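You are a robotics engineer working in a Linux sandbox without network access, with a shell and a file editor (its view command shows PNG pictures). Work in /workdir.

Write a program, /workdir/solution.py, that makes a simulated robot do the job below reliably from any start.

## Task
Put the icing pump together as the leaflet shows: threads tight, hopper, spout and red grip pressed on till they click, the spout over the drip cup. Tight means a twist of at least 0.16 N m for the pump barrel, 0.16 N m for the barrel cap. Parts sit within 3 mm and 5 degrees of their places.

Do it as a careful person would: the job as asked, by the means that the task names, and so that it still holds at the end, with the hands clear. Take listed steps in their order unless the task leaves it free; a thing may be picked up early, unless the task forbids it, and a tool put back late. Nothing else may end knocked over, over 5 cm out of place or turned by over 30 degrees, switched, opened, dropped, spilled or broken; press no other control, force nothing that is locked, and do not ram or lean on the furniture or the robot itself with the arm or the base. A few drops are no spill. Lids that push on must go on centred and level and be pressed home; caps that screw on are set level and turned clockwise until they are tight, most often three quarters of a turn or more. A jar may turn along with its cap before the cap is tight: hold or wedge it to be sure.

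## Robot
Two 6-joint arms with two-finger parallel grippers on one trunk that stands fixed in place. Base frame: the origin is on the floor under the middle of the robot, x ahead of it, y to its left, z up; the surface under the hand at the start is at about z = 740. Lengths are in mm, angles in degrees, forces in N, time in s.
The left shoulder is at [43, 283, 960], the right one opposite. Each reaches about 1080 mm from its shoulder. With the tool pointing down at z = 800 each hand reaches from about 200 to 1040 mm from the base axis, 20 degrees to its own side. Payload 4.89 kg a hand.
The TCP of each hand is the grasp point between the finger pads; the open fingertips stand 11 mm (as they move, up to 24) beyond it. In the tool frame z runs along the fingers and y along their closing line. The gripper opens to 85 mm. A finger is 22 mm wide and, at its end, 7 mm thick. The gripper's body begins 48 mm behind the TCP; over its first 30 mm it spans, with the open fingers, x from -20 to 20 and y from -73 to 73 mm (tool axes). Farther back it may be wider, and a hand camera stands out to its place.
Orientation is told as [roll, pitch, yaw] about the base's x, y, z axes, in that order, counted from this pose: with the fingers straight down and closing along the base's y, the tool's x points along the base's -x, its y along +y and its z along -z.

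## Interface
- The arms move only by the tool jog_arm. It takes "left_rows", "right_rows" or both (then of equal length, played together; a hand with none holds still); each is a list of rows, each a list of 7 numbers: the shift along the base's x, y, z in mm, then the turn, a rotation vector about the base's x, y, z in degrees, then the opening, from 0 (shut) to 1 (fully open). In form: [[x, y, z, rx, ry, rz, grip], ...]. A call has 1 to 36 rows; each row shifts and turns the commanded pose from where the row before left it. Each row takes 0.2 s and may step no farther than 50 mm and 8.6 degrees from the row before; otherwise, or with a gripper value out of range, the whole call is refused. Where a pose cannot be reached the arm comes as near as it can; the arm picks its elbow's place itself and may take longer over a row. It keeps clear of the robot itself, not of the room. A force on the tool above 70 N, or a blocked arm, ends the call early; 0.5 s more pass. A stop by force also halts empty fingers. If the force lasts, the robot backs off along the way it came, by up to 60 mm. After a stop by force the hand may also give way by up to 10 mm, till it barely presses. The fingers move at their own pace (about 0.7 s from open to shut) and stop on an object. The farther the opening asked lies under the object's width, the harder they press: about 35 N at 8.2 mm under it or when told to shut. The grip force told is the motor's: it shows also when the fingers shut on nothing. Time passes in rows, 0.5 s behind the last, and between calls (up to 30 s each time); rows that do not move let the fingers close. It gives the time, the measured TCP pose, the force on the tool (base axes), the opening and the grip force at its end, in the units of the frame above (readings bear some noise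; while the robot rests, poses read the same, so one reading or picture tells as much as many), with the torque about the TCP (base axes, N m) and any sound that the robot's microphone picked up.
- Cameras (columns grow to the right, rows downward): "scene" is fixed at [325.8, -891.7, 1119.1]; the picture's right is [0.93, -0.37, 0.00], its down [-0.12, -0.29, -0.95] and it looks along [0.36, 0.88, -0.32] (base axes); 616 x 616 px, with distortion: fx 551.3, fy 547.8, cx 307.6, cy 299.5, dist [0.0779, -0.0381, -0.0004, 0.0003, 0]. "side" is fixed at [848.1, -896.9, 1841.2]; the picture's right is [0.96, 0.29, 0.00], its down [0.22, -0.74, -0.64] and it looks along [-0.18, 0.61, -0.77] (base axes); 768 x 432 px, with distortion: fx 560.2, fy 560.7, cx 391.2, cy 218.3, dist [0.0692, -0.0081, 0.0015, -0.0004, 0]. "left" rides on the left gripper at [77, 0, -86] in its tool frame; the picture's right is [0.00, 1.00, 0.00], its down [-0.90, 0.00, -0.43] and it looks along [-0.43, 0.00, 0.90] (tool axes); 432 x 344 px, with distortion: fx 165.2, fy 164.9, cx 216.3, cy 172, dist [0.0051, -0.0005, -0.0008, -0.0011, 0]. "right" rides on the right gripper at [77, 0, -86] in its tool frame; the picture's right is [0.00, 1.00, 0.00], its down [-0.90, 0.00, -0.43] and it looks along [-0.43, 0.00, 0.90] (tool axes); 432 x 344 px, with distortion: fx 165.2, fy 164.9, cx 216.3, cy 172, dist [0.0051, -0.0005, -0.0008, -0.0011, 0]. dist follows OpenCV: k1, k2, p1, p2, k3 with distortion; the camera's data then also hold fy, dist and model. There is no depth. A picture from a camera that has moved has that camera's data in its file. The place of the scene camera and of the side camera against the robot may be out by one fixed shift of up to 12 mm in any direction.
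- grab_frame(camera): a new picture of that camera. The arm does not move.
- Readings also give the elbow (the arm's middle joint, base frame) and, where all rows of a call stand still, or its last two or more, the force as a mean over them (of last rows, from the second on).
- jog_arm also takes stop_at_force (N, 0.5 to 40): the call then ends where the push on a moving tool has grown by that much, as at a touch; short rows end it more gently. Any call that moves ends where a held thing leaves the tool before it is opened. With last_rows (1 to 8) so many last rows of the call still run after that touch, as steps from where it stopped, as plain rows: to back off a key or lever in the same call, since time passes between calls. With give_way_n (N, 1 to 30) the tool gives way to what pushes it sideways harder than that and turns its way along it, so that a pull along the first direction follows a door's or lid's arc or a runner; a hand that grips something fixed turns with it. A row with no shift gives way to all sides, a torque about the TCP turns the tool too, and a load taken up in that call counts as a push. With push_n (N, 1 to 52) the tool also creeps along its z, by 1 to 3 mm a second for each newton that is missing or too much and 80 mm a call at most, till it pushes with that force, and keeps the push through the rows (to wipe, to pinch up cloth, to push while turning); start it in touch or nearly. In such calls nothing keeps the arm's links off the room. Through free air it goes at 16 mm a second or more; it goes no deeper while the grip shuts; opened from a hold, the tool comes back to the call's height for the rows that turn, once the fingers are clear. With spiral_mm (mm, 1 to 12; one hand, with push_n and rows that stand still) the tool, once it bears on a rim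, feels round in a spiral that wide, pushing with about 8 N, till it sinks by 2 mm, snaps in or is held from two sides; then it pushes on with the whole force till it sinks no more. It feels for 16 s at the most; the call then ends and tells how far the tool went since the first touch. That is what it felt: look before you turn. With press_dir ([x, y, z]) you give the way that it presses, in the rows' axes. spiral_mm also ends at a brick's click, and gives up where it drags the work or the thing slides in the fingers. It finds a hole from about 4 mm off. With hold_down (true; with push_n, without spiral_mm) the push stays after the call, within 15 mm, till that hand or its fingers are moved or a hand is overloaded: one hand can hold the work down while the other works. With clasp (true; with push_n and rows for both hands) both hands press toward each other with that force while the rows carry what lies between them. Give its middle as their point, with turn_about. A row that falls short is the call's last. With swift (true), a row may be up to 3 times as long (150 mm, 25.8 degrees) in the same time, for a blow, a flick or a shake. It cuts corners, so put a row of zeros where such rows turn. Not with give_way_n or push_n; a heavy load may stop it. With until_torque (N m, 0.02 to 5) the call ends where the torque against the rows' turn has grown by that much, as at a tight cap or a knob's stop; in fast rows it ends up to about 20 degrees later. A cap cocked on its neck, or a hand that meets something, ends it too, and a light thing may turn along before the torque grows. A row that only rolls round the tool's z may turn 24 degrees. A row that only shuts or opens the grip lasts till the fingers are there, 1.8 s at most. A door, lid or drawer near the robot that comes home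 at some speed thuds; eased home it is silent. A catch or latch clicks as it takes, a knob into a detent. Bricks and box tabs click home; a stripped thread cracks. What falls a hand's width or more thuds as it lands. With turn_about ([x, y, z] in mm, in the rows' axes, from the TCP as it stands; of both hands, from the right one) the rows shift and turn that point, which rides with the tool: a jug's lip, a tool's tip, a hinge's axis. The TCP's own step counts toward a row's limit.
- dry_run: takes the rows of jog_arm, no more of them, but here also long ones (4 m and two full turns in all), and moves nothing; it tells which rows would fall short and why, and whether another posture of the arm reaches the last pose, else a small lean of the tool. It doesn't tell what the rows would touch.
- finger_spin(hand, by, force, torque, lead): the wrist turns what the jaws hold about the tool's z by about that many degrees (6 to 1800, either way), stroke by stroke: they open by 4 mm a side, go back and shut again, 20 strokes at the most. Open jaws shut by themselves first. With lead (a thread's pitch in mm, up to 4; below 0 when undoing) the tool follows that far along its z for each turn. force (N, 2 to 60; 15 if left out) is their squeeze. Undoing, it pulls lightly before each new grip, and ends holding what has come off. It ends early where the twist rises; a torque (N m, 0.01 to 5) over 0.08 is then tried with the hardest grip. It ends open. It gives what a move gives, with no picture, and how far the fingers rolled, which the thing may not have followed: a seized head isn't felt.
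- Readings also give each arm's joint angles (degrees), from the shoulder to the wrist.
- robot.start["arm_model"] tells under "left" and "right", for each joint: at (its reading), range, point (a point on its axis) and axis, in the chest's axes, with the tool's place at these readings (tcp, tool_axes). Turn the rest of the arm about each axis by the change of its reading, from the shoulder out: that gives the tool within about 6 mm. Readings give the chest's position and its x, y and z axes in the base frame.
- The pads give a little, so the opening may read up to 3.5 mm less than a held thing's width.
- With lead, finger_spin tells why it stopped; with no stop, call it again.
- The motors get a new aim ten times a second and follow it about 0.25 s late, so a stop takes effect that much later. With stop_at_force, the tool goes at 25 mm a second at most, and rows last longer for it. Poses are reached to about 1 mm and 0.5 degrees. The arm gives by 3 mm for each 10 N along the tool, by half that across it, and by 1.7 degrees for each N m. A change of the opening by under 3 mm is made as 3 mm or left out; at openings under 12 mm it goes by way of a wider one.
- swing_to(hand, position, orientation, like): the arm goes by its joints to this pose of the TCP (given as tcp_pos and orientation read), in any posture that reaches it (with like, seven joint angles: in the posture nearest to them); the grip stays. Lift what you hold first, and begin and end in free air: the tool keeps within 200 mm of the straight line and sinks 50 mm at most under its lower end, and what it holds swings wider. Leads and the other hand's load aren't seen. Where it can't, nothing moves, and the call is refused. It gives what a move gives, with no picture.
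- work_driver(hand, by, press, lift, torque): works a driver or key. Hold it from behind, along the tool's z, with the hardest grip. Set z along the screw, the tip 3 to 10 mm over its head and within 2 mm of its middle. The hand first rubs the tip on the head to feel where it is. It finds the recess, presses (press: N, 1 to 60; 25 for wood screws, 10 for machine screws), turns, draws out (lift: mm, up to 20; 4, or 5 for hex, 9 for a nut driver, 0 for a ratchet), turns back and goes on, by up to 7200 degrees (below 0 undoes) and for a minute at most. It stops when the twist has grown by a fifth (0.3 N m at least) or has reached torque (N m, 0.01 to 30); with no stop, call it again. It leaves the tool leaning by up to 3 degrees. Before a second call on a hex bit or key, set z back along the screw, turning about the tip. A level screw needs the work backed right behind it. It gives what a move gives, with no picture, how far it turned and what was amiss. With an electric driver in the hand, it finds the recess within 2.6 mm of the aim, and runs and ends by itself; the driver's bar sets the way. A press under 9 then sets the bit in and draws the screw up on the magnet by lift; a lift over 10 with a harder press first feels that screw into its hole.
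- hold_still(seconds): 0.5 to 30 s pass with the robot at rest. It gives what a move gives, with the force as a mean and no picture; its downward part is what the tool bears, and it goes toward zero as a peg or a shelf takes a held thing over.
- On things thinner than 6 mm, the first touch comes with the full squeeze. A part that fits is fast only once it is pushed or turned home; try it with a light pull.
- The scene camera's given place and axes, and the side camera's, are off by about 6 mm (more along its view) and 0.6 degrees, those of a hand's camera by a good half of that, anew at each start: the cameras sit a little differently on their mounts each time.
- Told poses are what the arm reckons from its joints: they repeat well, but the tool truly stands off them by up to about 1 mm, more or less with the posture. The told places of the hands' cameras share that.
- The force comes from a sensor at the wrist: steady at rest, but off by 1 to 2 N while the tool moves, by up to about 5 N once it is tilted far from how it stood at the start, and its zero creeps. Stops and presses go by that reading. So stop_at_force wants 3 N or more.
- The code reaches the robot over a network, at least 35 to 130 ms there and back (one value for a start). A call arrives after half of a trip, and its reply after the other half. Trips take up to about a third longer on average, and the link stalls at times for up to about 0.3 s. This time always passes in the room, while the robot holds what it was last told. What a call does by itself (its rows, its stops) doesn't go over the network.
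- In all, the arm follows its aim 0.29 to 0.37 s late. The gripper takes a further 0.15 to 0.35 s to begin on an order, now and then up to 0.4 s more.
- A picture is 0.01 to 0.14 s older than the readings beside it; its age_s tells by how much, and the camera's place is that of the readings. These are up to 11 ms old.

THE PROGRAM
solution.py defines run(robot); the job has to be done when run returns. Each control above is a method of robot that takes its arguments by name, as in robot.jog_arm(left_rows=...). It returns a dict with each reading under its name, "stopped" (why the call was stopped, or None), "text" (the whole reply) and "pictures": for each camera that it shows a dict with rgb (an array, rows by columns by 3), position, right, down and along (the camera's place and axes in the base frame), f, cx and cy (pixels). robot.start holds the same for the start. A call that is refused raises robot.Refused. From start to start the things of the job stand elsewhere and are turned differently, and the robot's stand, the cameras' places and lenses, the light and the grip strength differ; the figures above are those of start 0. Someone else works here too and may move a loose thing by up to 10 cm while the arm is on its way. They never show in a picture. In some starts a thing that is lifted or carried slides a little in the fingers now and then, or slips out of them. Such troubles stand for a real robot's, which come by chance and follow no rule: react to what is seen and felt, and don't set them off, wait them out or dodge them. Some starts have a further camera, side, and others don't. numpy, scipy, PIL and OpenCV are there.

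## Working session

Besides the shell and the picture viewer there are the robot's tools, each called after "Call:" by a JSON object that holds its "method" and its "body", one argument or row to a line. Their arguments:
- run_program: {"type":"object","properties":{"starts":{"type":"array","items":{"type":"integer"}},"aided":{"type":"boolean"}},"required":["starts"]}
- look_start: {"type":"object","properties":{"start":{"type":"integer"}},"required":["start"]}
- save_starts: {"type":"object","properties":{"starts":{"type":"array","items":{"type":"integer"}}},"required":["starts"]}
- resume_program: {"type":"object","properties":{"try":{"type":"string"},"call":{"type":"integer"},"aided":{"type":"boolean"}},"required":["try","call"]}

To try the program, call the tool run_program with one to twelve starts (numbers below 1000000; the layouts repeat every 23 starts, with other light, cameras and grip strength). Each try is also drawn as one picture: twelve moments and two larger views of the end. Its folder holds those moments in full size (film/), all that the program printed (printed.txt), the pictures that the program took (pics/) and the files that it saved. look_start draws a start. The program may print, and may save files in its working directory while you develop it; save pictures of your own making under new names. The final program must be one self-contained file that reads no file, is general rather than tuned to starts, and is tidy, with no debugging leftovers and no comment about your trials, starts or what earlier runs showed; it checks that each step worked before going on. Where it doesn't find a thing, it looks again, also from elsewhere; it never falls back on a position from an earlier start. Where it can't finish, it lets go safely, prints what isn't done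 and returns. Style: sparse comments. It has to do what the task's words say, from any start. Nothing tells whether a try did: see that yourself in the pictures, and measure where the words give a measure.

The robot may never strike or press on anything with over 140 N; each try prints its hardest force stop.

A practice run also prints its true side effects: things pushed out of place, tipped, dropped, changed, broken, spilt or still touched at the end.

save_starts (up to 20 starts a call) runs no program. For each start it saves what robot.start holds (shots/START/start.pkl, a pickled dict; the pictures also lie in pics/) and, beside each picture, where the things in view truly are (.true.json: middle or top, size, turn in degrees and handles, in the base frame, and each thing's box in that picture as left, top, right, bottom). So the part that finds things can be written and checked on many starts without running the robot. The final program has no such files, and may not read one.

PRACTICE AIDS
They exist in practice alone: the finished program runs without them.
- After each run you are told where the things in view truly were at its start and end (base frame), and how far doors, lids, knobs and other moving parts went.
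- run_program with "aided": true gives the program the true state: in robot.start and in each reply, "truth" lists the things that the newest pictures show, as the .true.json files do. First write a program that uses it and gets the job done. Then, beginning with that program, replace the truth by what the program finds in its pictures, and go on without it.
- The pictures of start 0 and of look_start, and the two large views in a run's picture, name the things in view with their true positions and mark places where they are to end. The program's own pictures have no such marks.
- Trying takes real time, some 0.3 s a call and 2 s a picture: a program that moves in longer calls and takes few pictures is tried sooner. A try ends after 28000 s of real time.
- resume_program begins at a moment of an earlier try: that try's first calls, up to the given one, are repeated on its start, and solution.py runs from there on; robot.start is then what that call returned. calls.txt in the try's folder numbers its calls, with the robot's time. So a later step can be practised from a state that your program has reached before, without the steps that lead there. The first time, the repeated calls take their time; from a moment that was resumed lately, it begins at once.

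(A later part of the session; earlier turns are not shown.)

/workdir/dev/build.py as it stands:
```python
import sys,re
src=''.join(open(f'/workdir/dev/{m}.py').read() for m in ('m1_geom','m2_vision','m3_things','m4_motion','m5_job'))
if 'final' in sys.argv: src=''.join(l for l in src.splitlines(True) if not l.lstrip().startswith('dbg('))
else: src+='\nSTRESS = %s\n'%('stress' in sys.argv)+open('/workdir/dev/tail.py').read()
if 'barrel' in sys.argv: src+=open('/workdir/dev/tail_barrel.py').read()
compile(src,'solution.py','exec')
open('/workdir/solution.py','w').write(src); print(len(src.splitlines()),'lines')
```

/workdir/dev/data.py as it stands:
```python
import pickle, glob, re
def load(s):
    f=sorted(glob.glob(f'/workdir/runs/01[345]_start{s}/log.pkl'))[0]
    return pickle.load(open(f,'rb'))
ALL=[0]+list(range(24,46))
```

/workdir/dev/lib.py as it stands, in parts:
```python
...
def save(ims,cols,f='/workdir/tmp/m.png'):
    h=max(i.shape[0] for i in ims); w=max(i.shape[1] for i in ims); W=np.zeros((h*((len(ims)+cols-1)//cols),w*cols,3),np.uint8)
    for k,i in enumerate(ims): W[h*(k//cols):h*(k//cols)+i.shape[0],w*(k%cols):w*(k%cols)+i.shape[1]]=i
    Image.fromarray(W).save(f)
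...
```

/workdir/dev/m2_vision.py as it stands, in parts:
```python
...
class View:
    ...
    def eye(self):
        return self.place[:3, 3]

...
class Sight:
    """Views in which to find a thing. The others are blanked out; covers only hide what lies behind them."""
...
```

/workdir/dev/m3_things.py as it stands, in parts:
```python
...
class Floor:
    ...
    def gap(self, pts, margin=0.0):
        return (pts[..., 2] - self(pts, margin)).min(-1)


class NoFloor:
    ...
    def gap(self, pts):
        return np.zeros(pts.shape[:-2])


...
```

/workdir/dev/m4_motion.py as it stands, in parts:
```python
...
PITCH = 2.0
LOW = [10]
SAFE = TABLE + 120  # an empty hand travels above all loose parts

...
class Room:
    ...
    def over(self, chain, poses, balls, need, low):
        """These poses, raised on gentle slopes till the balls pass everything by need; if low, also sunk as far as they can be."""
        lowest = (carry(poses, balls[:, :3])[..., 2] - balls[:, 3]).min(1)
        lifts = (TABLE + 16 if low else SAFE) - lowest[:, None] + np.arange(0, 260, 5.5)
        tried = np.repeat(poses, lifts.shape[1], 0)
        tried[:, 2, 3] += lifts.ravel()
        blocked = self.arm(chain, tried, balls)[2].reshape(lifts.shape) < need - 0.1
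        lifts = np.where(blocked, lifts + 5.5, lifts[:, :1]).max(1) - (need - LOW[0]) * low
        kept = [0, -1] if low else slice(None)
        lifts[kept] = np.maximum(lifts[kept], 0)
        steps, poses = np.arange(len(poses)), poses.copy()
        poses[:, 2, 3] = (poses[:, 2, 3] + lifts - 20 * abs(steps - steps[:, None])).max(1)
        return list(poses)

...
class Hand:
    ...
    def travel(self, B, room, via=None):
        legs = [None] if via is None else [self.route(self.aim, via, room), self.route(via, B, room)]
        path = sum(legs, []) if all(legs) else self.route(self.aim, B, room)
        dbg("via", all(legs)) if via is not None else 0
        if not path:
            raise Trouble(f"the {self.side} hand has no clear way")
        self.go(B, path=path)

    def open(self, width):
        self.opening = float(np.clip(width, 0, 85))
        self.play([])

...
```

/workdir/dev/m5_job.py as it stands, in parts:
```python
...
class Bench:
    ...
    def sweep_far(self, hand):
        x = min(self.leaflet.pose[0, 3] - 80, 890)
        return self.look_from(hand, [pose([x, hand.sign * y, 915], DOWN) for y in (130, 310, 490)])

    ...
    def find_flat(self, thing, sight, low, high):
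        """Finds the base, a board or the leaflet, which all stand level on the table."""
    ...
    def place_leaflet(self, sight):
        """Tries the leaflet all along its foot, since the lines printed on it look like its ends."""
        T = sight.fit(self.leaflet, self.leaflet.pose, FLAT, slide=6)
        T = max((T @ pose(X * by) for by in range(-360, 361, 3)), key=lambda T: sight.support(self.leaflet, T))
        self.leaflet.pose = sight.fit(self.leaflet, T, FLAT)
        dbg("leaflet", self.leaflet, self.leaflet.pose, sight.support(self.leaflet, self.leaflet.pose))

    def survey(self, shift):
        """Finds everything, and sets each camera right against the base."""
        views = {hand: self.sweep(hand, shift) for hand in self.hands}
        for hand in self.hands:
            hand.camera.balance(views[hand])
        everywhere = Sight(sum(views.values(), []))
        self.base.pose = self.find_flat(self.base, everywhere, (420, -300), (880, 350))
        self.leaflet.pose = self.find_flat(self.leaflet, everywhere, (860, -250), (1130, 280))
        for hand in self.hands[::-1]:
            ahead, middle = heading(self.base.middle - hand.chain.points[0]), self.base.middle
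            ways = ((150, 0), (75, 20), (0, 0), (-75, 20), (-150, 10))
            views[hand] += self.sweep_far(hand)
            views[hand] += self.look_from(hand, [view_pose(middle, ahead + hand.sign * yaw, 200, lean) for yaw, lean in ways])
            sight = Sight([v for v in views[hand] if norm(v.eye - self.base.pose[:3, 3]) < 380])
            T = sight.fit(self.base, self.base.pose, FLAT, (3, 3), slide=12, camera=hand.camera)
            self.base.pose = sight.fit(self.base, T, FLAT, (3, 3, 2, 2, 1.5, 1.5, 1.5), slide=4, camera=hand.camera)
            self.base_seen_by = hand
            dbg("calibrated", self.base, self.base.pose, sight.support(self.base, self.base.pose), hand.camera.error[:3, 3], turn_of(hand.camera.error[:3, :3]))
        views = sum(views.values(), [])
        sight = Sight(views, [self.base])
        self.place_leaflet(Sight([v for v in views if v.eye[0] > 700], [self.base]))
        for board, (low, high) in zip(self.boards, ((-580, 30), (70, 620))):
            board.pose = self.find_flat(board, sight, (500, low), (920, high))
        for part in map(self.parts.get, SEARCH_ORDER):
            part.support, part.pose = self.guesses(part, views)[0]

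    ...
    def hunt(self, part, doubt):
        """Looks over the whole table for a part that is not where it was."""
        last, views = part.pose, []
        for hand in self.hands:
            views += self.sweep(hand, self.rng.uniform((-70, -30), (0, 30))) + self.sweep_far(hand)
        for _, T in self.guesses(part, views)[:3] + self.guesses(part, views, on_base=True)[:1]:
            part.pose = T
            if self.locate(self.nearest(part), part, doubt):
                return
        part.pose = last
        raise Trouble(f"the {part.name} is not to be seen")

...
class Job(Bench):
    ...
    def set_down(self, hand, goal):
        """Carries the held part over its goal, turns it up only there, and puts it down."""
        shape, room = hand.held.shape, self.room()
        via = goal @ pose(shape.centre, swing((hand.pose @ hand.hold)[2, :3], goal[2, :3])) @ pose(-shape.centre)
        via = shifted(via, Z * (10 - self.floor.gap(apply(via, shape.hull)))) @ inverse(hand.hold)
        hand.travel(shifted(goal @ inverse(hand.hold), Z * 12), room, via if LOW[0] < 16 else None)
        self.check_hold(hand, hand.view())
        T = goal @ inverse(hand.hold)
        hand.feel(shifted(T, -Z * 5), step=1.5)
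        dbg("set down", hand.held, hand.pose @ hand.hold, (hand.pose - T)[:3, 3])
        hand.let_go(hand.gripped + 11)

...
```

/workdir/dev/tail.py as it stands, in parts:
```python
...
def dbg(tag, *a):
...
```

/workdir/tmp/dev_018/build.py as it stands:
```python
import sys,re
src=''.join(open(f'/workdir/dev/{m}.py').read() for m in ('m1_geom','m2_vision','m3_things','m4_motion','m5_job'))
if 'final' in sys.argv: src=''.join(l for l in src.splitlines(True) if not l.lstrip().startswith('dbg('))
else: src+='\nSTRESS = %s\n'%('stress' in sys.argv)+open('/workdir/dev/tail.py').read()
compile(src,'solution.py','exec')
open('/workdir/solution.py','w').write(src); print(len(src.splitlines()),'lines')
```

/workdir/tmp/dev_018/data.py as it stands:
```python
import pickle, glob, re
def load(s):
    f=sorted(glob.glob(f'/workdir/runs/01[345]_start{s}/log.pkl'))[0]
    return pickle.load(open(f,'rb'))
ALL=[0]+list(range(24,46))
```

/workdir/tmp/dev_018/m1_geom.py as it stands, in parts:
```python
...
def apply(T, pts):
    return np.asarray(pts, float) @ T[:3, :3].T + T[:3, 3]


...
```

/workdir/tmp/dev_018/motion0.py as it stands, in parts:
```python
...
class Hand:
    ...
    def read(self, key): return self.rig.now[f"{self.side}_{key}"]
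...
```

```bash
cd /workdir; cut -c1-260 runs/023_start32/dbg.txt | sed -n 18,90p
```

```text
  [67 p32 140s] guess barrel [ 604.9 -321.4  761.5] t92 {err [-0.1  0.6 -0.5] 0} [0.54 0.34 0.23 0.19 0.14 0.14]
  [67 p32 140s] guess spout [ 861.  -245.4  753.8] t90 {err [-2.  -0.4  1.8] -0} [0.48 0.19 0.18 0.17 0.14 0.09]
  [73 p35 186s] track barrel [ 604.6 -321.5  761.5] t92 {err [-0.4  0.5 -0.5] 0} [0.48 0.48 0.23 0.17 0.09 0.24] False
  [73 p35 186s] neighbour grip [ 739.6 -322.   755. ] t0 {err [-1.4 -0.  -0. ] 0} [0.76] True
  [73 p35 186s] plan right [3.10 [40 17 75 0 None 0] 56 False 55.00 142.75 [716.74 -65.32 753.89] 10.00]
  [76 p36 195s] pre-grasp barrel [ 605.6 -321.7  761.9] t91 {err [ 0.6  0.3 -0.1] -1} 0.48 [ 0.88 -0.04 -0.38]
  [79 p36 202s] gripped 39.20 37.80
  [80 p36 204s] via True
RESULT low 10 k 1/34 tilt 89 h 16 at [ 618. -296.  779.] -> 63 mm t92 z762
  [92 p40 230s] track barrel [ 642.7 -352.8  761.5] t92 {err [-0.3  0.2 -0.5] -0} [0.10 0.51 0.27 0.26 0.22 0.26] False
  [92 p40 230s] neighbour grip [ 740.  -322.2  755. ] t0 {err [-1.  -0.2  0. ] 0} [0.79] True
  [92 p40 230s] plan right [1.10 [40 17 75 0 None 0] 56 False 50.00 138.16 [720.   -70.96 750.  ] 0.00]
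  [95 p41 241s] pre-grasp barrel [ 643.2 -352.6  761.2] t92 {err [ 0.2  0.4 -0.8] 0} 0.55 [ 0.54  0.02 -0.2 ]
  [98 p41 248s] gripped 39.60 38.10
RESULT low 16 k 3/20 tilt 75 h 15 at [ 655. -293.  787.] -> 23 mm t92 z762
  [111 p45 276s] track barrel [ 663.9 -313.3  761.3] t92 {err [-1.1  0.7 -0.7] 0} [0.06 0.49 0.23 0.22 0.18 0.24] False
  [111 p45 276s] neighbour grip [ 739.8 -322.   755. ] t0 {err [-1.2  0.   0. ] 0} [0.82] True
  [111 p45 276s] plan right [4.10 [40 17 75 0 None 0] 56 False 50.00 137.95 [720.   -77.47 753.89] 10.00]
  [114 p46 286s] pre-grasp barrel [ 664.8 -313.3  761.4] t92 {err [-0.2  0.7 -0.6] 0} 0.53 [0.92 0.   0.33]
  [117 p46 293s] gripped 39.60 37.60
  [118 p46 294s] via True
RESULT low 10 k 1/32 tilt 92 h 11 at [ 670. -285.  782.] -> 10 mm t92 z761
  [130 p50 320s] track barrel [ 666.6 -293.2  760.7] t92 {err [-0.4  0.8 -0.3] -0} [0.19 0.19 0.12 0.11 0.10 0.07] False
  [176 p72 407s] guess barrel [ 666.5 -293.4  760.7] t92 {err [-0.5  0.6 -0.3] -0} [0.19 0.13 0.13 0.11 0.03 0.02]
  [176 p72 407s] guess barrel [468.2 218.4 811.7] t85 {err [-198.8  512.4   50.7] -7} [0.31 0.26 0.25 0.24 0.17 0.16]
  [183 p75 433s] track barrel [ 628.1 -340.6  762.2] t88 {err [-38.9 -46.6   1.2] -4} [0.18 0.23 0.17 0.16 0.13 0.11] False
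  [189 p78 446s] track barrel [ 805.6 -267.2  771. ] t83 {err [138.6  26.8  10. ] -9} [0.10 0.17 0.09 0.08 0.04 0.10] False
  [195 p81 458s] track barrel [ 966.6 -117.2  762.8] t89 {err [299.6 176.8   1.8] -3} [0.04 0.17 0.14 0.13 0.13 0.13] False
  [202 p84 482s] track barrel [464.9 217.  810.3] t89 {err [-202.1  511.    49.3] -3} [0.20 0.19 0.18 0.18 0.13 0.13 0.13 0.12 0.19] False
the barrel is not to be seen
  [210 p87 505s] track barrel [ 666.3 -293.2  760.3] t92 {err [-0.7  0.8 -0.7] 0} [0.18 0.18 0.16 0.14 0.12 0.07] False
  [256 p109 591s] guess barrel [ 666.3 -293.5  760.7] t92 {err [-0.7  0.5 -0.3] -0} [0.19 0.16 0.13 0.10 0.07 0.07]
  [256 p109 591s] guess barrel [455.  205.  831.2] t17 {err [-212.   499.    70.2] -75} [0.17 0.16 0.15 0.15 0.11 0.08]
  [263 p112 617s] track barrel [ 628.1 -340.5  762.4] t89 {err [-38.9 -46.5   1.4] -3} [0.18 0.24 0.18 0.13 0.12 0.12] False
  [270 p115 638s] track barrel [841.5 368.6 767.8] t106 {err [174.5 662.6   6.8] 14} [0.09 0.20 0.12 0.11 0.07 0.08] False
  [278 p118 660s] track barrel [ 968.2 -117.1  763.5] t86 {err [301.2 176.9   2.5] -6} [0.05 0.20 0.18 0.15 0.11 0.12] False
  [285 p121 684s] track barrel [465.2 206.6 826.6] t96 {err [-201.8  500.6   65.6] 4} [0.13 0.18 0.18 0.14 0.15 0.13 0.10 0.08 0.12] False
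the barrel is not to be seen
  [292 p124 707s] track barrel [ 628.1 -340.2  762.3] t89 {err [-38.9 -46.2   1.3] -3} [0.18 0.25 0.18 0.12 0.10 0.12] False
  [298 p127 720s] track barrel [ 628.2 -340.   762.3] t89 {err [-38.8 -46.    1.3] -3} [0.24 0.24 0.20 0.14 0.11 0.12] False
  [343 p149 803s] guess barrel [ 666.4 -293.5  760.9] t92 {err [-0.6  0.5 -0.1] 0} [0.19 0.15 0.09 0.09 0.05 0.00]
  [343 p149 803s] guess barrel [466.5 229.1 808.8] t84 {err [-200.5  523.1   47.8] -8} [0.22 0.14 0.14 0.10 0.09 0.07]
  [350 p152 830s] track barrel [ 628.2 -340.2  762.2] t89 {err [-38.8 -46.2   1.2] -3} [0.19 0.24 0.19 0.13 0.11 0.11] False
  [356 p155 843s] track barrel [ 956.7 -118.3  769.2] t85 {err [289.7 175.7   8.2] -7} [0.07 0.17 0.14 0.08 0.06 0.11] False
  [363 p158 867s] track barrel [814.5 275.3 761.8] t91 {err [147.5 569.3   0.8] -1} [0.01 0.19 0.14 0.12 0.05 0.10] False
  [369 p161 883s] track barrel [528.5 216.  807.3] t93 {err [-138.5  510.    46.3] 1} [0.15 0.16 0.13 0.12 0.16 0.15 0.14 0.11 0.08] False
the barrel is not to be seen
  [377 p164 908s] track barrel [ 627.9 -340.1  762.6] t88 {err [-39.1 -46.1   1.6] -4} [0.23 0.23 0.19 0.13 0.11 0.13] False
  [422 p186 993s] guess barrel [ 666.4 -293.1  760.8] t92 {err [-0.6  0.9 -0.2] 0} [0.17 0.15 0.15 0.13 0.13 0.07]
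  [422 p186 993s] guess barrel [458.8 234.6 811.6] t88 {err [-208.2  528.6   50.6] -4} [0.31 0.30 0.28 0.26 0.17 0.13]
  [429 p189 1019s] track barrel [ 628.1 -340.3  762. ] t89 {err [-38.9 -46.3   1. ] -3} [0.18 0.23 0.18 0.13 0.13 0.12] False
  [435 p192 1032s] track barrel [ 865.8 -105.9  763.8] t90 {err [198.8 188.1   2.8] -2} [0.03 0.18 0.15 0.14 0.11 0.11] False
  [441 p195 1046s] track barrel [ 805.7 -268.7  768.4] t83 {err [138.7  25.3   7.4] -9} [0.10 0.14 0.09 0.08 0.06 0.07] False
  [448 p198 1068s] track barrel [455.2 217.5 798.1] t92 {err [-211.8  511.5   37.1] -0} [0.11 0.24 0.17 0.15 0.17 0.13 0.10 0.09 0.04] False
the barrel is not to be seen
  [456 p201 1092s] track barrel [ 627.9 -340.3  762.9] t88 {err [-39.1 -46.3   1.9] -4} [0.26 0.26 0.20 0.18 0.07 0.12] False
  [456 p201 1092s] neighbour grip [ 739.6 -322.   755. ] t0 {err [-1.4 -0.   0. ] 0} [0.74] True
  [456 p201 1092s] plan right [0.50 [40 17 75 0 None 0] 56 False 45.00 137.01 [720.   -70.96 750.  ] 0.00]
  [459 p202 1100s] pre-grasp barrel [ 627.4 -340.7  763. ] t88 {err [-39.6 -46.7   2. ] -4} 0.24 [-0.7  -0.28  0.12]
  [462 p202 1107s] gripped 0.00 30.90
the grip missed
  [471 p205 1126s] track barrel [ 627.9 -340.1  762.5] t88 {err [-39.1 -46.1   1.5] -4} [0.24 0.24 0.20 0.11 0.08 0.12] False
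  [516 p227 1208s] guess barrel [ 860.9 -571.4  771.4] t75 {err [ 193.9 -277.4   10.4] -17} [0.29 0.29 0.18 0.09 0.07 0.02]
  [516 p227 1208s] guess barrel [466.  217.  812.2] t87 {err [-201.   511.    51.2] -5} [0.34 0.28 0.23 0.18 0.17 0.15]
  [523 p230 1234s] track barrel [ 819.  -497.4  763.3] t96 {err [ 152.  -203.4    2.3] 4} [0.07 0.19 0.19 0.17 0.13 0.16] False
  [529 p233 1250s] track barrel [ 627.9 -340.1  762.8] t89 {err [-39.1 -46.1   1.8] -3} [0.20 0.25 0.20 0.12 0.11 0.13] False
  [535 p236 1264s] track barrel [ 848.4 -151.3  772.6] t111 {err [181.4 142.7  11.6] 19} [0.03 0.26 0.18 0.17 0.16 0.16] False
  [541 p239 1278s] track barrel [ 840.5 -141.7  770.8] t93 {err [173.5 152.3   9.8] 1} [0.12 0.15 0.14 0.08 0.08 0.09] False
  [548 p242 1301s] track barrel [481.7 215.4 804.8] t97 {err [-185.3  509.4   43.8] 5} [0.17 0.19 0.19 0.18 0.15 0.12 0.10 0.09 0.07] False
the barrel is not to be seen
```

```bash
cd /workdir && cat dev/lib.py; cut -c1-220 runs/023_start27/dbg.txt | sed -n 18,60p
```

```text
import sys, time, pickle, os
sys.path.insert(0,'/workdir/dev')
from data import *
lib_mode=STRESS=0
for f in ('m1_geom','m2_vision','m3_things','m4_motion','m5_job','tail'): exec(compile(open(f'/workdir/dev/{f}.py').read(),f,'exec'))
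from PIL import Image
NAMES={'barrel':'pump barrel','cap':'barrel cap','collar':'stroke collar','grip':'plunger grip','ring':'gasket ring','cup':'drip cup','lid':'hopper lid','base':'pump base','leaflet':'pump leaflet'}
def tname(n): return NAMES.get(n,n)
def views_of(d):
    cams={s:Camera() for s in('left','right')}; V=[]
    for l in d['log']:
        v=View(l['pic'],cams[l['side']],l['width']); v.tag,v.side=l['tag'],l['side']; V.append(v)
    for s in cams: cams[s].balance([v for v in V if v.side==s and v.tag=='survey'])
    return cams,V
def draw(v,items,scale=2,box=None,free=None):
    im=np.uint8(cv2.resize(np.float32(v.rgb)/255,None,fx=scale,fy=scale,interpolation=cv2.INTER_CUBIC).clip(0,1)*255)
    if free is not None: im[cv2.resize(np.uint8(free),None,fx=scale,fy=scale,interpolation=cv2.INTER_NEAREST)==0,2]=120
    for sh,T in items:
        e=apply(inverse(T),v.eye); pts,_=sh.outline(e,norm(e-sh.centre)/165/scale*3); uv=v.project(apply(T,pts))
        for a,b in (uv+0.5)*scale-0.5:
            if 0<=a<im.shape[1]-1 and 0<=b<im.shape[0]-1: im[int(round(b)),int(round(a))]=(255,0,255)
    if box:
        c=np.clip(v.project(apply(items[0][1],items[0][0].centre))*scale,0,v.size*scale).astype(int); im=np.pad(im,((box,box),(box,box),(0,0)))[c[1]+box//2:c[1]+box+box//2,c[0]+box//2:c[0]+box+box//2]
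    return im
def save(ims,cols,f='/workdir/tmp/m.png'):
    h=max(i.shape[0] for i in ims); w=max(i.shape[1] for i in ims); W=np.zeros((h*((len(ims)+cols-1)//cols),w*cols,3),np.uint8)
    for k,i in enumerate(ims): W[h*(k//cols):h*(k//cols)+i.shape[0],w*(k%cols):w*(k%cols)+i.shape[1]]=i
    Image.fromarray(W).save(f)
def spots_in(x0,x1,y0,y1,step=4,z=740.): return grid(np.arange(x0,x1,step),np.arange(y0,y1,step),[z])
np.set_printoptions(precision=2,suppress=True,linewidth=160)
def run_log(r): return pickle.load(open(f'/workdir/runs/{r}/log.pkl','rb'))['log']
def view_of(e):
    cam=Camera(); cam.error,cam.white=e['error'],e['white']; p=dict(e['pic']); p['rgb']=cv2.imdecode(p['png'],1)
    return View(p,cam,e['width'])
class Still:
    class Refused(Exception): pass
    def __init__(s,start): s.start=start
def job_at(r,n):
    """the job's beliefs at picture n of a run"""
    d=pickle.load(open(f'/workdir/runs/{r}/log.pkl','rb')); pics={e['n']:e for e in d['log'] if e['kind']=='pic'}; job=DEV['job']=Job(Still(d['start'])); e=pics[n]
    for t in (job.base,job.leaflet,*job.boards,*job.parts.values()): t.pose=e['poses'].get(t.name)
    job.fitted={job.parts[k]:inverse(job.base.pose)@job.parts[k].pose for k in e['fitted']}
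    for k in range(1,n+1):
        for t in pics[k]['truth'] or []: DEV['truth'][t['name']]=t
    return job,pics
  [67 p32 141s] guess barrel [ 843.4 -163.4  771.2] t93 {err [ 0.4 -0.4  0.2] 0} [0.42 0.41 0.30 0.21 0.19 0.15]
  [67 p32 141s] guess spout [ 703.3 -380.3  754.1] t91 {err [-0.7 -0.3 -2.9] 1} [0.34 0.34 0.27 0.24 0.23 0.09]
  [73 p35 184s] track barrel [ 843.5 -163.1  771. ] t93 {err [ 0.5 -0.1  0. ] 0} [0.44 0.44 0.21 0.19 0.13 0.21] False
  [73 p35 184s] neighbour piston [ 719.4 -150.   799.7] t0 {err [ 0.4  1.  -0.3] 0} [0.68] True
  [73 p35 184s] neighbour cap [ 873.9 -270.2  755.3] t19 {err [-0.1  0.8 -0.7] 0} [0.70] False
  [73 p35 184s] plan right [5.80 [40 17 75 0 None 0] 56 False 95.00 178.03 [ 484.8  -261.75  762.88] 92.00]
  [76 p36 195s] pre-grasp barrel [ 843.8 -163.   771. ] t92 {err [ 0.8  0.  -0. ] -1} 0.41 [ 0.34  0.12 -0.52]
  [79 p36 202s] gripped 38.90 37.20
RESULT low 16 k 6/30 tilt 94 h 36 at [ 743. -195.  808.] -> 28 mm t92 z772
  [92 p40 230s] track barrel [ 770.1 -189.3  771.1] t93 {err [ 0.1  0.7 -0.9] 1} [0.40 0.45 0.23 0.22 0.20 0.24] False
  [92 p40 230s] neighbour piston [ 719.4 -150.   799.8] t0 {err [ 0.4  1.  -0.2] 0} [0.70] True
  [92 p40 230s] neighbour cap [ 874.1 -270.5  755. ] t19 {err [ 0.1  0.5 -1. ] 0} [0.69] False
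  [92 p40 230s] neighbour collar [ 621.2 -205.9  756.9] t0 {err [ 0.2  1.1 -0.1] 0} [0.69] True
  [92 p40 230s] plan right [10.10 [40 17 75 0 None 0] 56 False 70.00 153.07 [ 488.05 -293.59  743.89] 10.00]
  [96 p41 245s] pre-grasp barrel [ 770.9 -189.2  771.4] t92 {err [ 0.9  0.8 -0.6] 0} 0.51 [ 0.83 -0.06  0.18]
  [99 p41 252s] gripped 39.60 36.30
  [100 p41 253s] via True
RESULT low 10 k 7/46 tilt 67 h 56 at [ 700. -209.  841.] -> 170 mm t95 z770
  [112 p45 278s] track barrel [ 866.6 -245.   770.1] t94 {err [0.6 1.  0.1] -1} [0.08 0.47 0.26 0.25 0.14 0.31] False
  [112 p45 278s] neighbour cap [ 893.4 -273.3  747.9] t0 {err [ 0.4  0.7 -0.1] 0} [0.05 0.57 0.32 0.32 0.22 0.32] True
  [112 p45 278s] neighbour grip [ 905.1 -359.7  755. ] t0 {err [ 0.1  0.3 -0. ] 0} [0.75] True
  [112 p45 278s] plan right [9.70 [40 17 75 0 None 0] 56 False 70.00 151.77 [ 488.05 -293.59  743.89] 10.00]
  [116 p46 292s] pre-grasp barrel [ 866.5 -244.3  770.1] t95 {err [0.5 1.7 0.1] -0} 0.45 [-0.37  0.9   0.29]
  [119 p46 299s] gripped 39.60 36.50
RESULT low 16 k 23/27 tilt 13 h 15 at [ 499. -297.  797.] -> 16 mm t0 z777
  [132 p50 330s] track barrel [ 500.3 -280.9  777.5] t0 {err [0.3 0.1 0.5] 0} [0.59 0.59 0.32 0.23 0.14 0.32] True
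  [132 p50 330s] neighbour collar [ 621.5 -206.8  757. ] t0 {err [ 0.5  0.2 -0. ] 0} [0.66] True
  [132 p50 330s] plan right [-12.00 [40 17 75 0 None 0] 56 True 0.00 180.00 [577.41  76.28 796.  ] 0.01]
  [135 p51 335s] pre-grasp barrel [ 500.1 -280.9  777.5] t0 {err [0.1 0.1 0.5] 0} 0.48 [-0.21  0.01  0.  ]
  [138 p51 342s] gripped 40.00 35.80
  [140 p51 349s] via True
RESULT low 10 k 2/10 tilt 0 h 10 at [ 491. -292.  788.] -> 6 mm t0 z777
  [152 p55 372s] track barrel [ 494.8 -286.4  777.5] t0 {err [-0.2  0.6  0.5] 0} [0.57 0.57 0.32 0.25 0.10 0.33] True
  [152 p55 372s] neighbour collar [ 621.3 -206.6  757. ] t0 {err [ 0.3  0.4 -0. ] 0} [0.70] True
  [152 p55 372s] plan right [-12.00 [40 17 75 0 None 0] 56 True 0.00 180.00 [577.41  76.28 796.  ] 0.01]
  [155 p56 379s] pre-grasp barrel [ 494.9 -286.7  777.5] t0 {err [-0.1  0.3  0.5] 0} 0.43 [ 0.09 -0.3   0.  ]
  [158 p56 386s] gripped 40.00 36.50
RESULT low 16 k 13/28 tilt 0 h 16 at [539. -91. 794.] -> 2 mm t0 z777
  [171 p60 414s] track barrel [537.1 -90.2 777.5] t0 {err [0.1 0.8 0.5] 0} [0.60 0.60 0.34 0.33 0.29 0.34] True
  [171 p60 414s] neighbour collar [ 621.5 -206.8  757. ] t0 {err [ 0.5  0.2 -0. ] 0} [0.66] True
  [171 p60 414s] plan right [-12.00 [40 17 75 0 None 0] 56 True 0.00 180.00 [577.41  76.28 796.  ] 0.01]
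  [174 p61 419s] pre-grasp barrel [536.9 -90.  777.5] t0 {err [-0.1  1.   0.5] 0} 0.47 [-0.19  0.14  0.  ]
  [177 p61 426s] gripped 39.60 36.90
```

```bash
cd /workdir && ls runs/023_start32/ && ls runs/023_start32/pics | sed -n 44,60p; sed -n 108,132p runs/023_start32/calls.txt | cut -c1-200
```

```text
calls.txt
dbg.txt
film
film.png
pics
printed.txt
solution.py
048_left.png
051_left.json
051_left.png
053_left.json
053_left.png
056_left.json
056_left.png
059_left.json
059_left.png
061_left.json
061_left.png
064_left.json
064_left.png
069_right.json
069_right.png
071_right.json
071_right.png
108 270.6 s jog_arm
109 270.6 s grab_frame
110 275.5 s jog_arm
111 275.5 s grab_frame
112 279.6 s jog_arm
113 285.6 s jog_arm
114 285.7 s grab_frame
115 288.3 s jog_arm
116 290.4 s jog_arm
117 292.6 s jog_arm
118 294.1 s jog_arm
119 296.6 s jog_arm
120 298.3 s jog_arm
121 303.9 s hold_still
122 303.9 s grab_frame
123 304.0 s grab_frame
124 305.6 s jog_arm
125 310.4 s jog_arm
126 310.5 s grab_frame
127 315.5 s jog_arm
128 315.5 s grab_frame
129 320.4 s jog_arm
130 320.4 s grab_frame
131 328.7 s jog_arm
132 329.8 s jog_arm
```

```bash
cd /workdir && python - <<'E'
from PIL import Image
import glob
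fs=['109_right','111_right','114_right','123_right','126_right','128_right','130_right','122_scene']
W=Image.new('RGB',(432*4,344*2))
for k,f in enumerate(fs):
    im=Image.open(f'runs/023_start32/pics/{f}.png'); 
    if 'scene' in f: im=im.crop((200,200,616,520))
    W.paste(im,(432*(k%4),344*(k//4)))
W.save('tmp/m.png')
E
```

```text
Traceback (most recent call last):
  File "<stdin>", line 6, in <module>
FileNotFoundError: [Errno 2] No such file or directory: 'runs/023_start32/pics/109_right.png'
```

View /workdir/tmp/m.png

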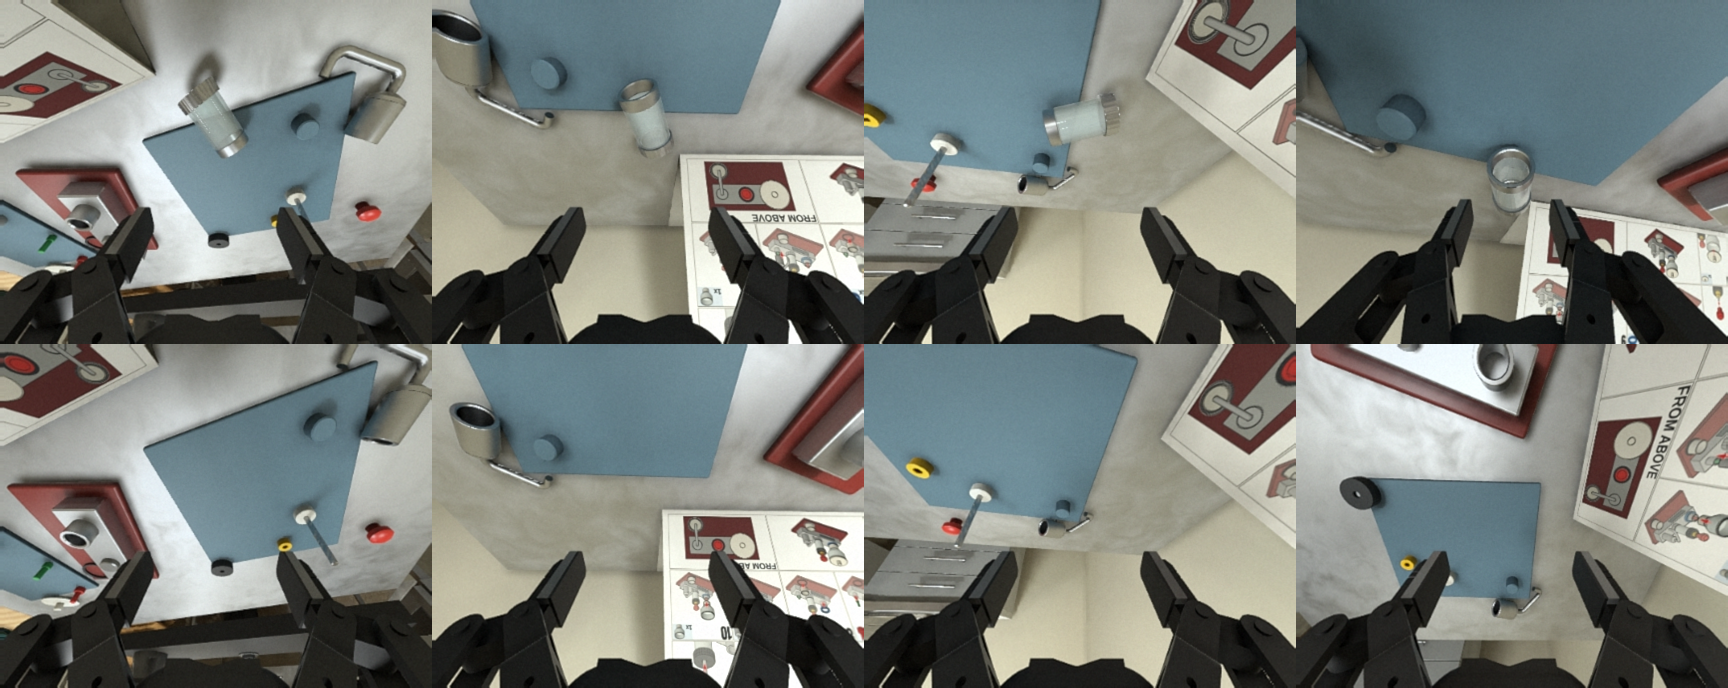

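```bash
cd /workdir && ls runs/023_start32/pics | grep png | tr '\n' ' '; ls runs/023_start32/film; tail -3 runs/023_start32/printed.txt
```

```text
000_left.png 000_right.png 000_scene.png 000_side.png 004_right.png 006_right.png 009_right.png 011_right.png 014_right.png 016_right.png 019_right.png 021_right.png 026_left.png 028_left.png 031_left.png 033_left.png 036_left.png 038_left.png 041_left.png 043_left.png 046_left.png 048_left.png 051_left.png 053_left.png 056_left.png 059_left.png 061_left.png 064_left.png 069_right.png 071_right.png 073_right.png 077_right.png 079_right.png 082_right.png 084_right.png 086_right.png 089_right.png 091_right.png 094_right.png 097_right.png 107_scene.png 108_right.png 111_right.png 113_right.png 116_right.png 119_right.png 129_scene.png 130_right.png 133_right.png 135_right.png 138_right.png 141_right.png 150_scene.png 151_right.png 154_right.png 156_right.png 159_right.png 162_right.png 164_right.png 166_right.png 169_right.png 171_right.png 173_right.png 175_right.png 177_right.png 180_right.png 182_right.png 184_right.png 187_left.png 190_left.png 192_left.png 194_left.png 196_left.png 198_left.png 200_left.png 203_left.png 205_left.png 207_left.png 209_left.png 213_right.png 215_right.png 217_right.png 219_right.png 222_right.png 224_right.png 226_right.png 228_right.png 230_right.png 234_left.png 236_left.png 238_left.png 243_right.png 245_right.png 247_right.png 250_right.png 252_right.png 254_right.png 257_right.png 259_right.png 261_right.png 263_right.png 265_right.png 267_right.png 269_right.png 271_right.png 275_left.png 277_left.png 279_left.png 281_left.png 283_left.png 285_left.png 287_left.png 289_left.png 292_left.png 294_left.png 296_left.png 299_right.png 301_right.png 304_right.png 307_left.png 309_left.png 311_left.png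 316_right.png 318_right.png 320_right.png 323_left.png 325_left.png 327_left.png 331_right.png 333_right.png 335_right.png 337_right.png 339_right.png 341_right.png 343_right.png 346_right.png 348_right.png 350_right.png 352_right.png 354_right.png 356_right.png 358_right.png 360_right.png 362_right.png 364_right.png 368_left.png 370_left.png 372_left.png 374_left.png 376_left.png 378_left.png 380_left.png 382_left.png 384_left.png 386_left.png 388_left.png 392_right.png 394_right.png 396_right.png 398_right.png 400_right.png 402_right.png 405_left.png 408_left.png 410_left.png 412_left.png 414_left.png 416_left.png 420_right.png 422_right.png 424_right.png 427_right.png 429_right.png 431_right.png 433_right.png 435_right.png 437_right.png 439_right.png 441_right.png 443_right.png 445_right.png 447_right.png 450_left.png 452_left.png 455_left.png 457_left.png 459_left.png 461_left.png 463_left.png 465_left.png 467_left.png 469_left.png 471_left.png 474_right.png 476_right.png 479_right.png 481_right.png 483_right.png 485_right.png 487_right.png 489_right.png 491_right.png 494_left.png 496_left.png 498_left.png 503_right.png 505_right.png 507_right.png 510_right.png 518_right.png 520_right.png 522_right.png 524_right.png 526_right.png 529_right.png 531_right.png 533_right.png 535_right.png 537_right.png 539_right.png 541_right.png 543_right.png 545_right.png 548_left.png 550_left.png 552_left.png 554_left.png 556_left.png 558_left.png 560_left.png 563_left.png 565_left.png 567_left.png 569_left.png 572_right.png 574_right.png 576_right.png 578_right.png 580_right.png 582_right.png 584_right.png 586_right.png 589_right.png 591_right.png 593_right.png 595_right.png 598_left.png 600_left.png 602_left.png 00_0s.png
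01_43s.png
02_87s.png
03_127s.png
04_214s.png
05_290s.png
06_442s.png
07_617s.png
08_815s.png
09_965s.png
10_1137s.png
11_1306s.png
the barrel is not to be seen
the grip missed
the barrel is not to be seen
```

View /workdir/runs/023_start32/film.png

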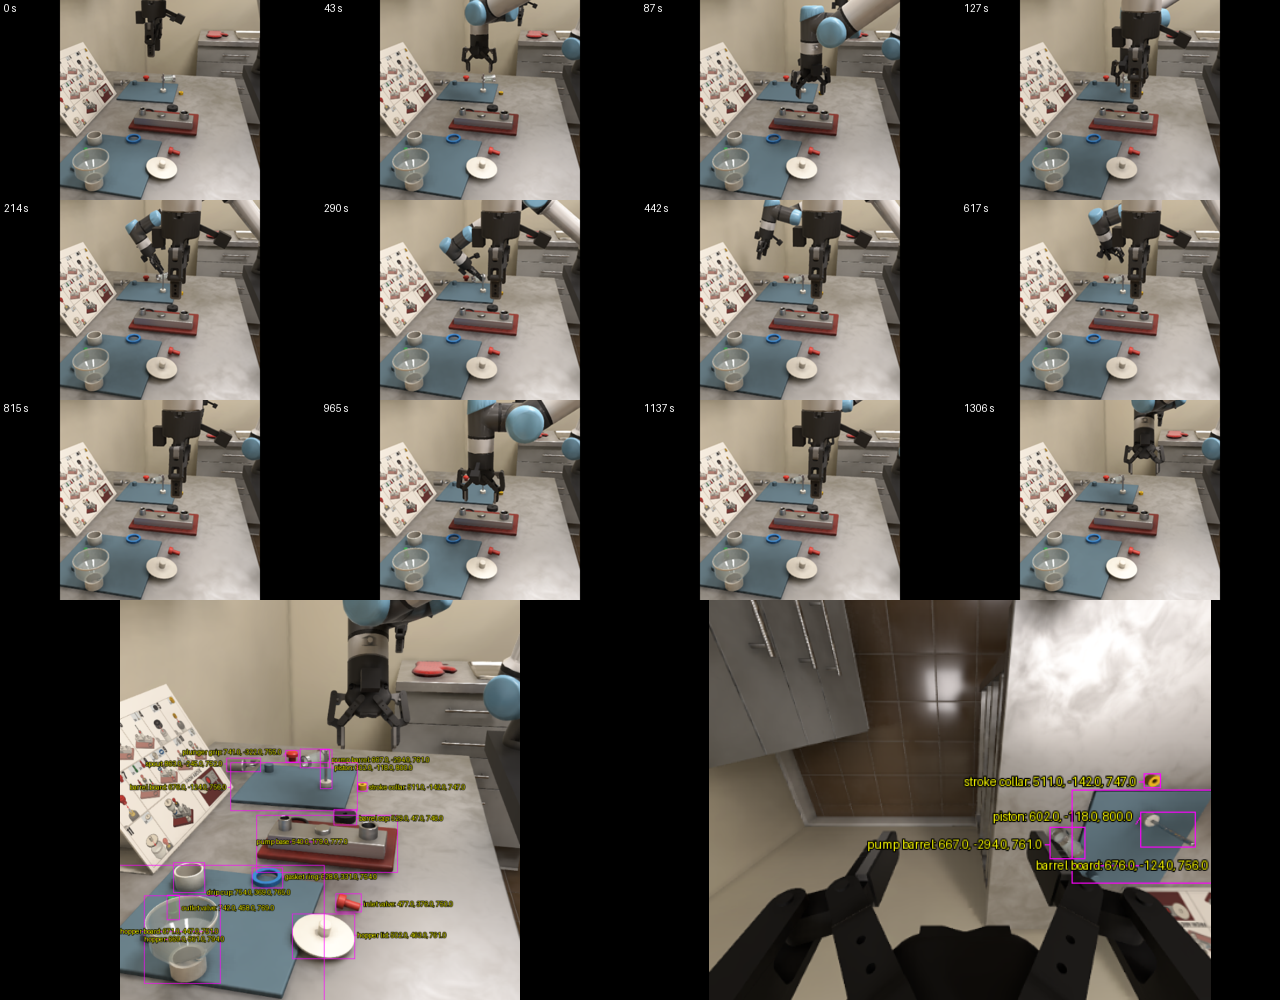

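```bash
cd /workdir && python - <<'E'
from PIL import Image
import glob
fs=['133_right','135_right','138_right','141_right','151_right','154_right','156_right','159_right']
W=Image.new('RGB',(432*4,344*2))
for k,f in enumerate(fs):
    im=Image.open(f'runs/023_start32/pics/{f}.png'); 
    W.paste(im,(432*(k%4),344*(k//4)))
W.save('tmp/m.png')
E
sed -n 139,160p runs/023_start32/calls.txt | cut -c1-200
```

```text
139 338.3 s grab_frame
140 344.2 s jog_arm
141 344.3 s grab_frame
142 347.0 s jog_arm
143 347.1 s grab_frame
144 349.8 s jog_arm
145 349.9 s grab_frame
146 352.7 s jog_arm
147 352.8 s grab_frame
148 356.5 s jog_arm
149 356.6 s grab_frame
150 359.6 s jog_arm
151 359.7 s grab_frame
152 362.6 s jog_arm
153 362.7 s grab_frame
154 367.6 s jog_arm
155 373.6 s jog_arm
156 373.7 s grab_frame
157 376.4 s jog_arm
158 376.5 s grab_frame
159 379.3 s jog_arm
160 379.4 s grab_frame
```

View /workdir/tmp/m.png

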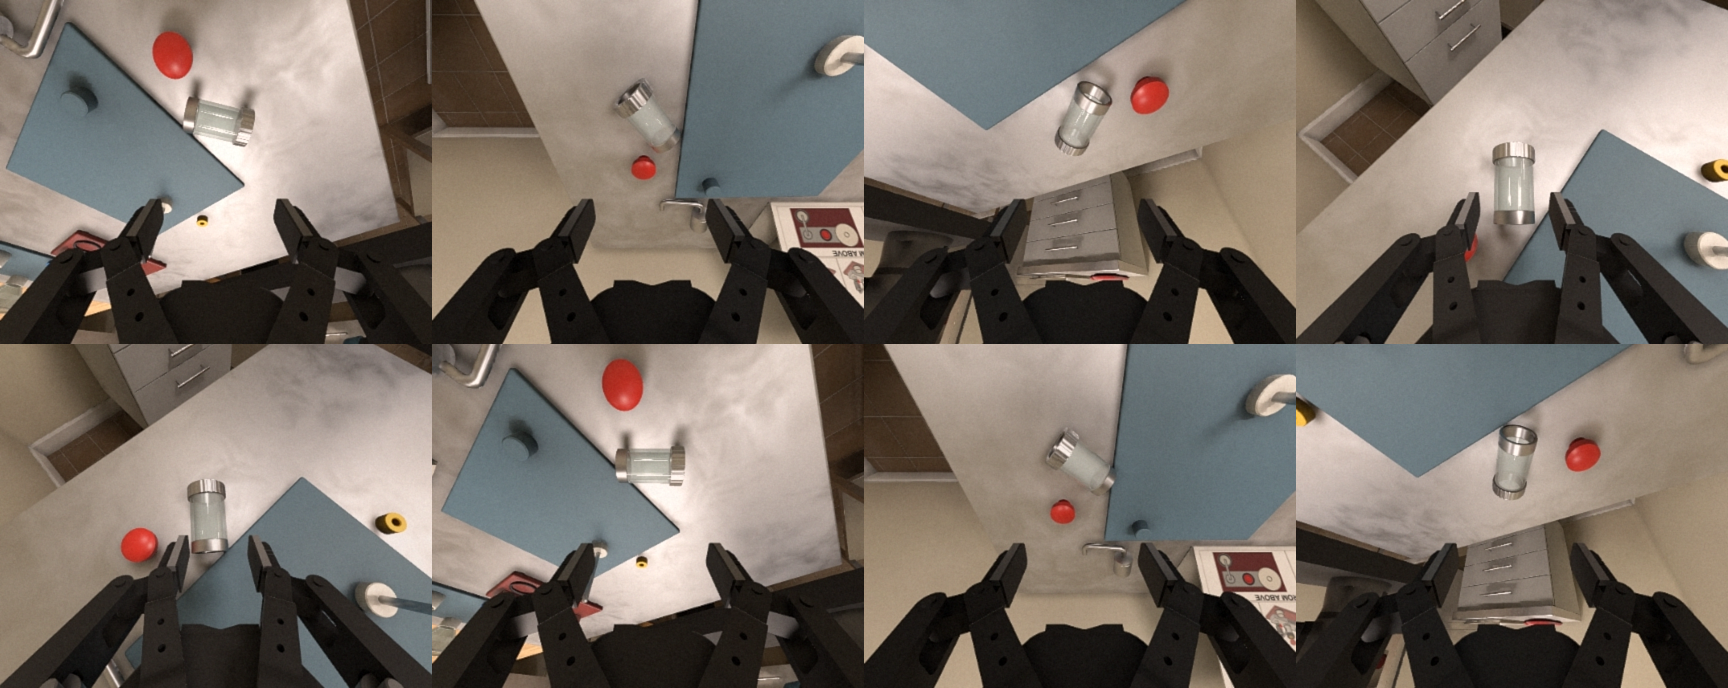

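```bash
cd /workdir && python - <<'E'
import re
p='dev/m4_motion.py'; s=open(p).read()
s=s.replace('LOW = [10]\n','SKIM = 10  # a load travels this far over what is below it\n').replace('(need - LOW[0])','(need - SKIM)')
s=s.replace('''        dbg("via", all(legs)) if via is not None else 0\n''','')
open(p,'w').write(s)
p='dev/m5_job.py'; s=open(p).read()
s=s.replace('via if LOW[0] < 16 else None','via').replace('Z * (10 - self.floor.gap(apply(via, shape.hull)))','Z * (SKIM - self.floor.gap(apply(via, shape.hull)))')
s=s.replace('''    def survey(self, shift):''','''    def place_boards(self, views):
        sight = Sight(views, [self.base])
        for board, (low, high) in zip(self.boards, ((-580, 30), (70, 620))):
            board.pose = self.find_flat(board, sight, (500, low), (920, high))

    def survey(self, shift):''')
s=s.replace('''        sight = Sight(views, [self.base])
        self.place_leaflet(Sight([v for v in views if v.eye[0] > 700], [self.base]))
        for board, (low, high) in zip(self.boards, ((-580, 30), (70, 620))):
            board.pose = self.find_flat(board, sight, (500, low), (920, high))
''','''        self.place_leaflet(Sight([v for v in views if v.eye[0] > 700], [self.base]))
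        self.place_boards(views)
''')
s=s.replace('''(0, 30))) + self.sweep_far(hand)
''','''(0, 30))) + self.sweep_far(hand)
        self.place_boards(views)
''')
open(p,'w').write(s)
E
grep -n "LOW\|SKIM\|place_boards" dev/m[1-5]*.py; python dev/build.py
```

```text
dev/m4_motion.py:6:SKIM = 10  # a load travels this far over what is below it
dev/m4_motion.py:37:        lifts = np.where(blocked, lifts + 5.5, lifts[:, :1]).max(1) - (need - SKIM) * low
dev/m5_job.py:87:    def place_boards(self, views):
dev/m5_job.py:112:        self.place_boards(views)
dev/m5_job.py:171:        self.place_boards(views)
dev/m5_job.py:318:        via = shifted(via, Z * (SKIM - self.floor.gap(apply(via, shape.hull)))) @ inverse(hand.hold)
1688 lines
```

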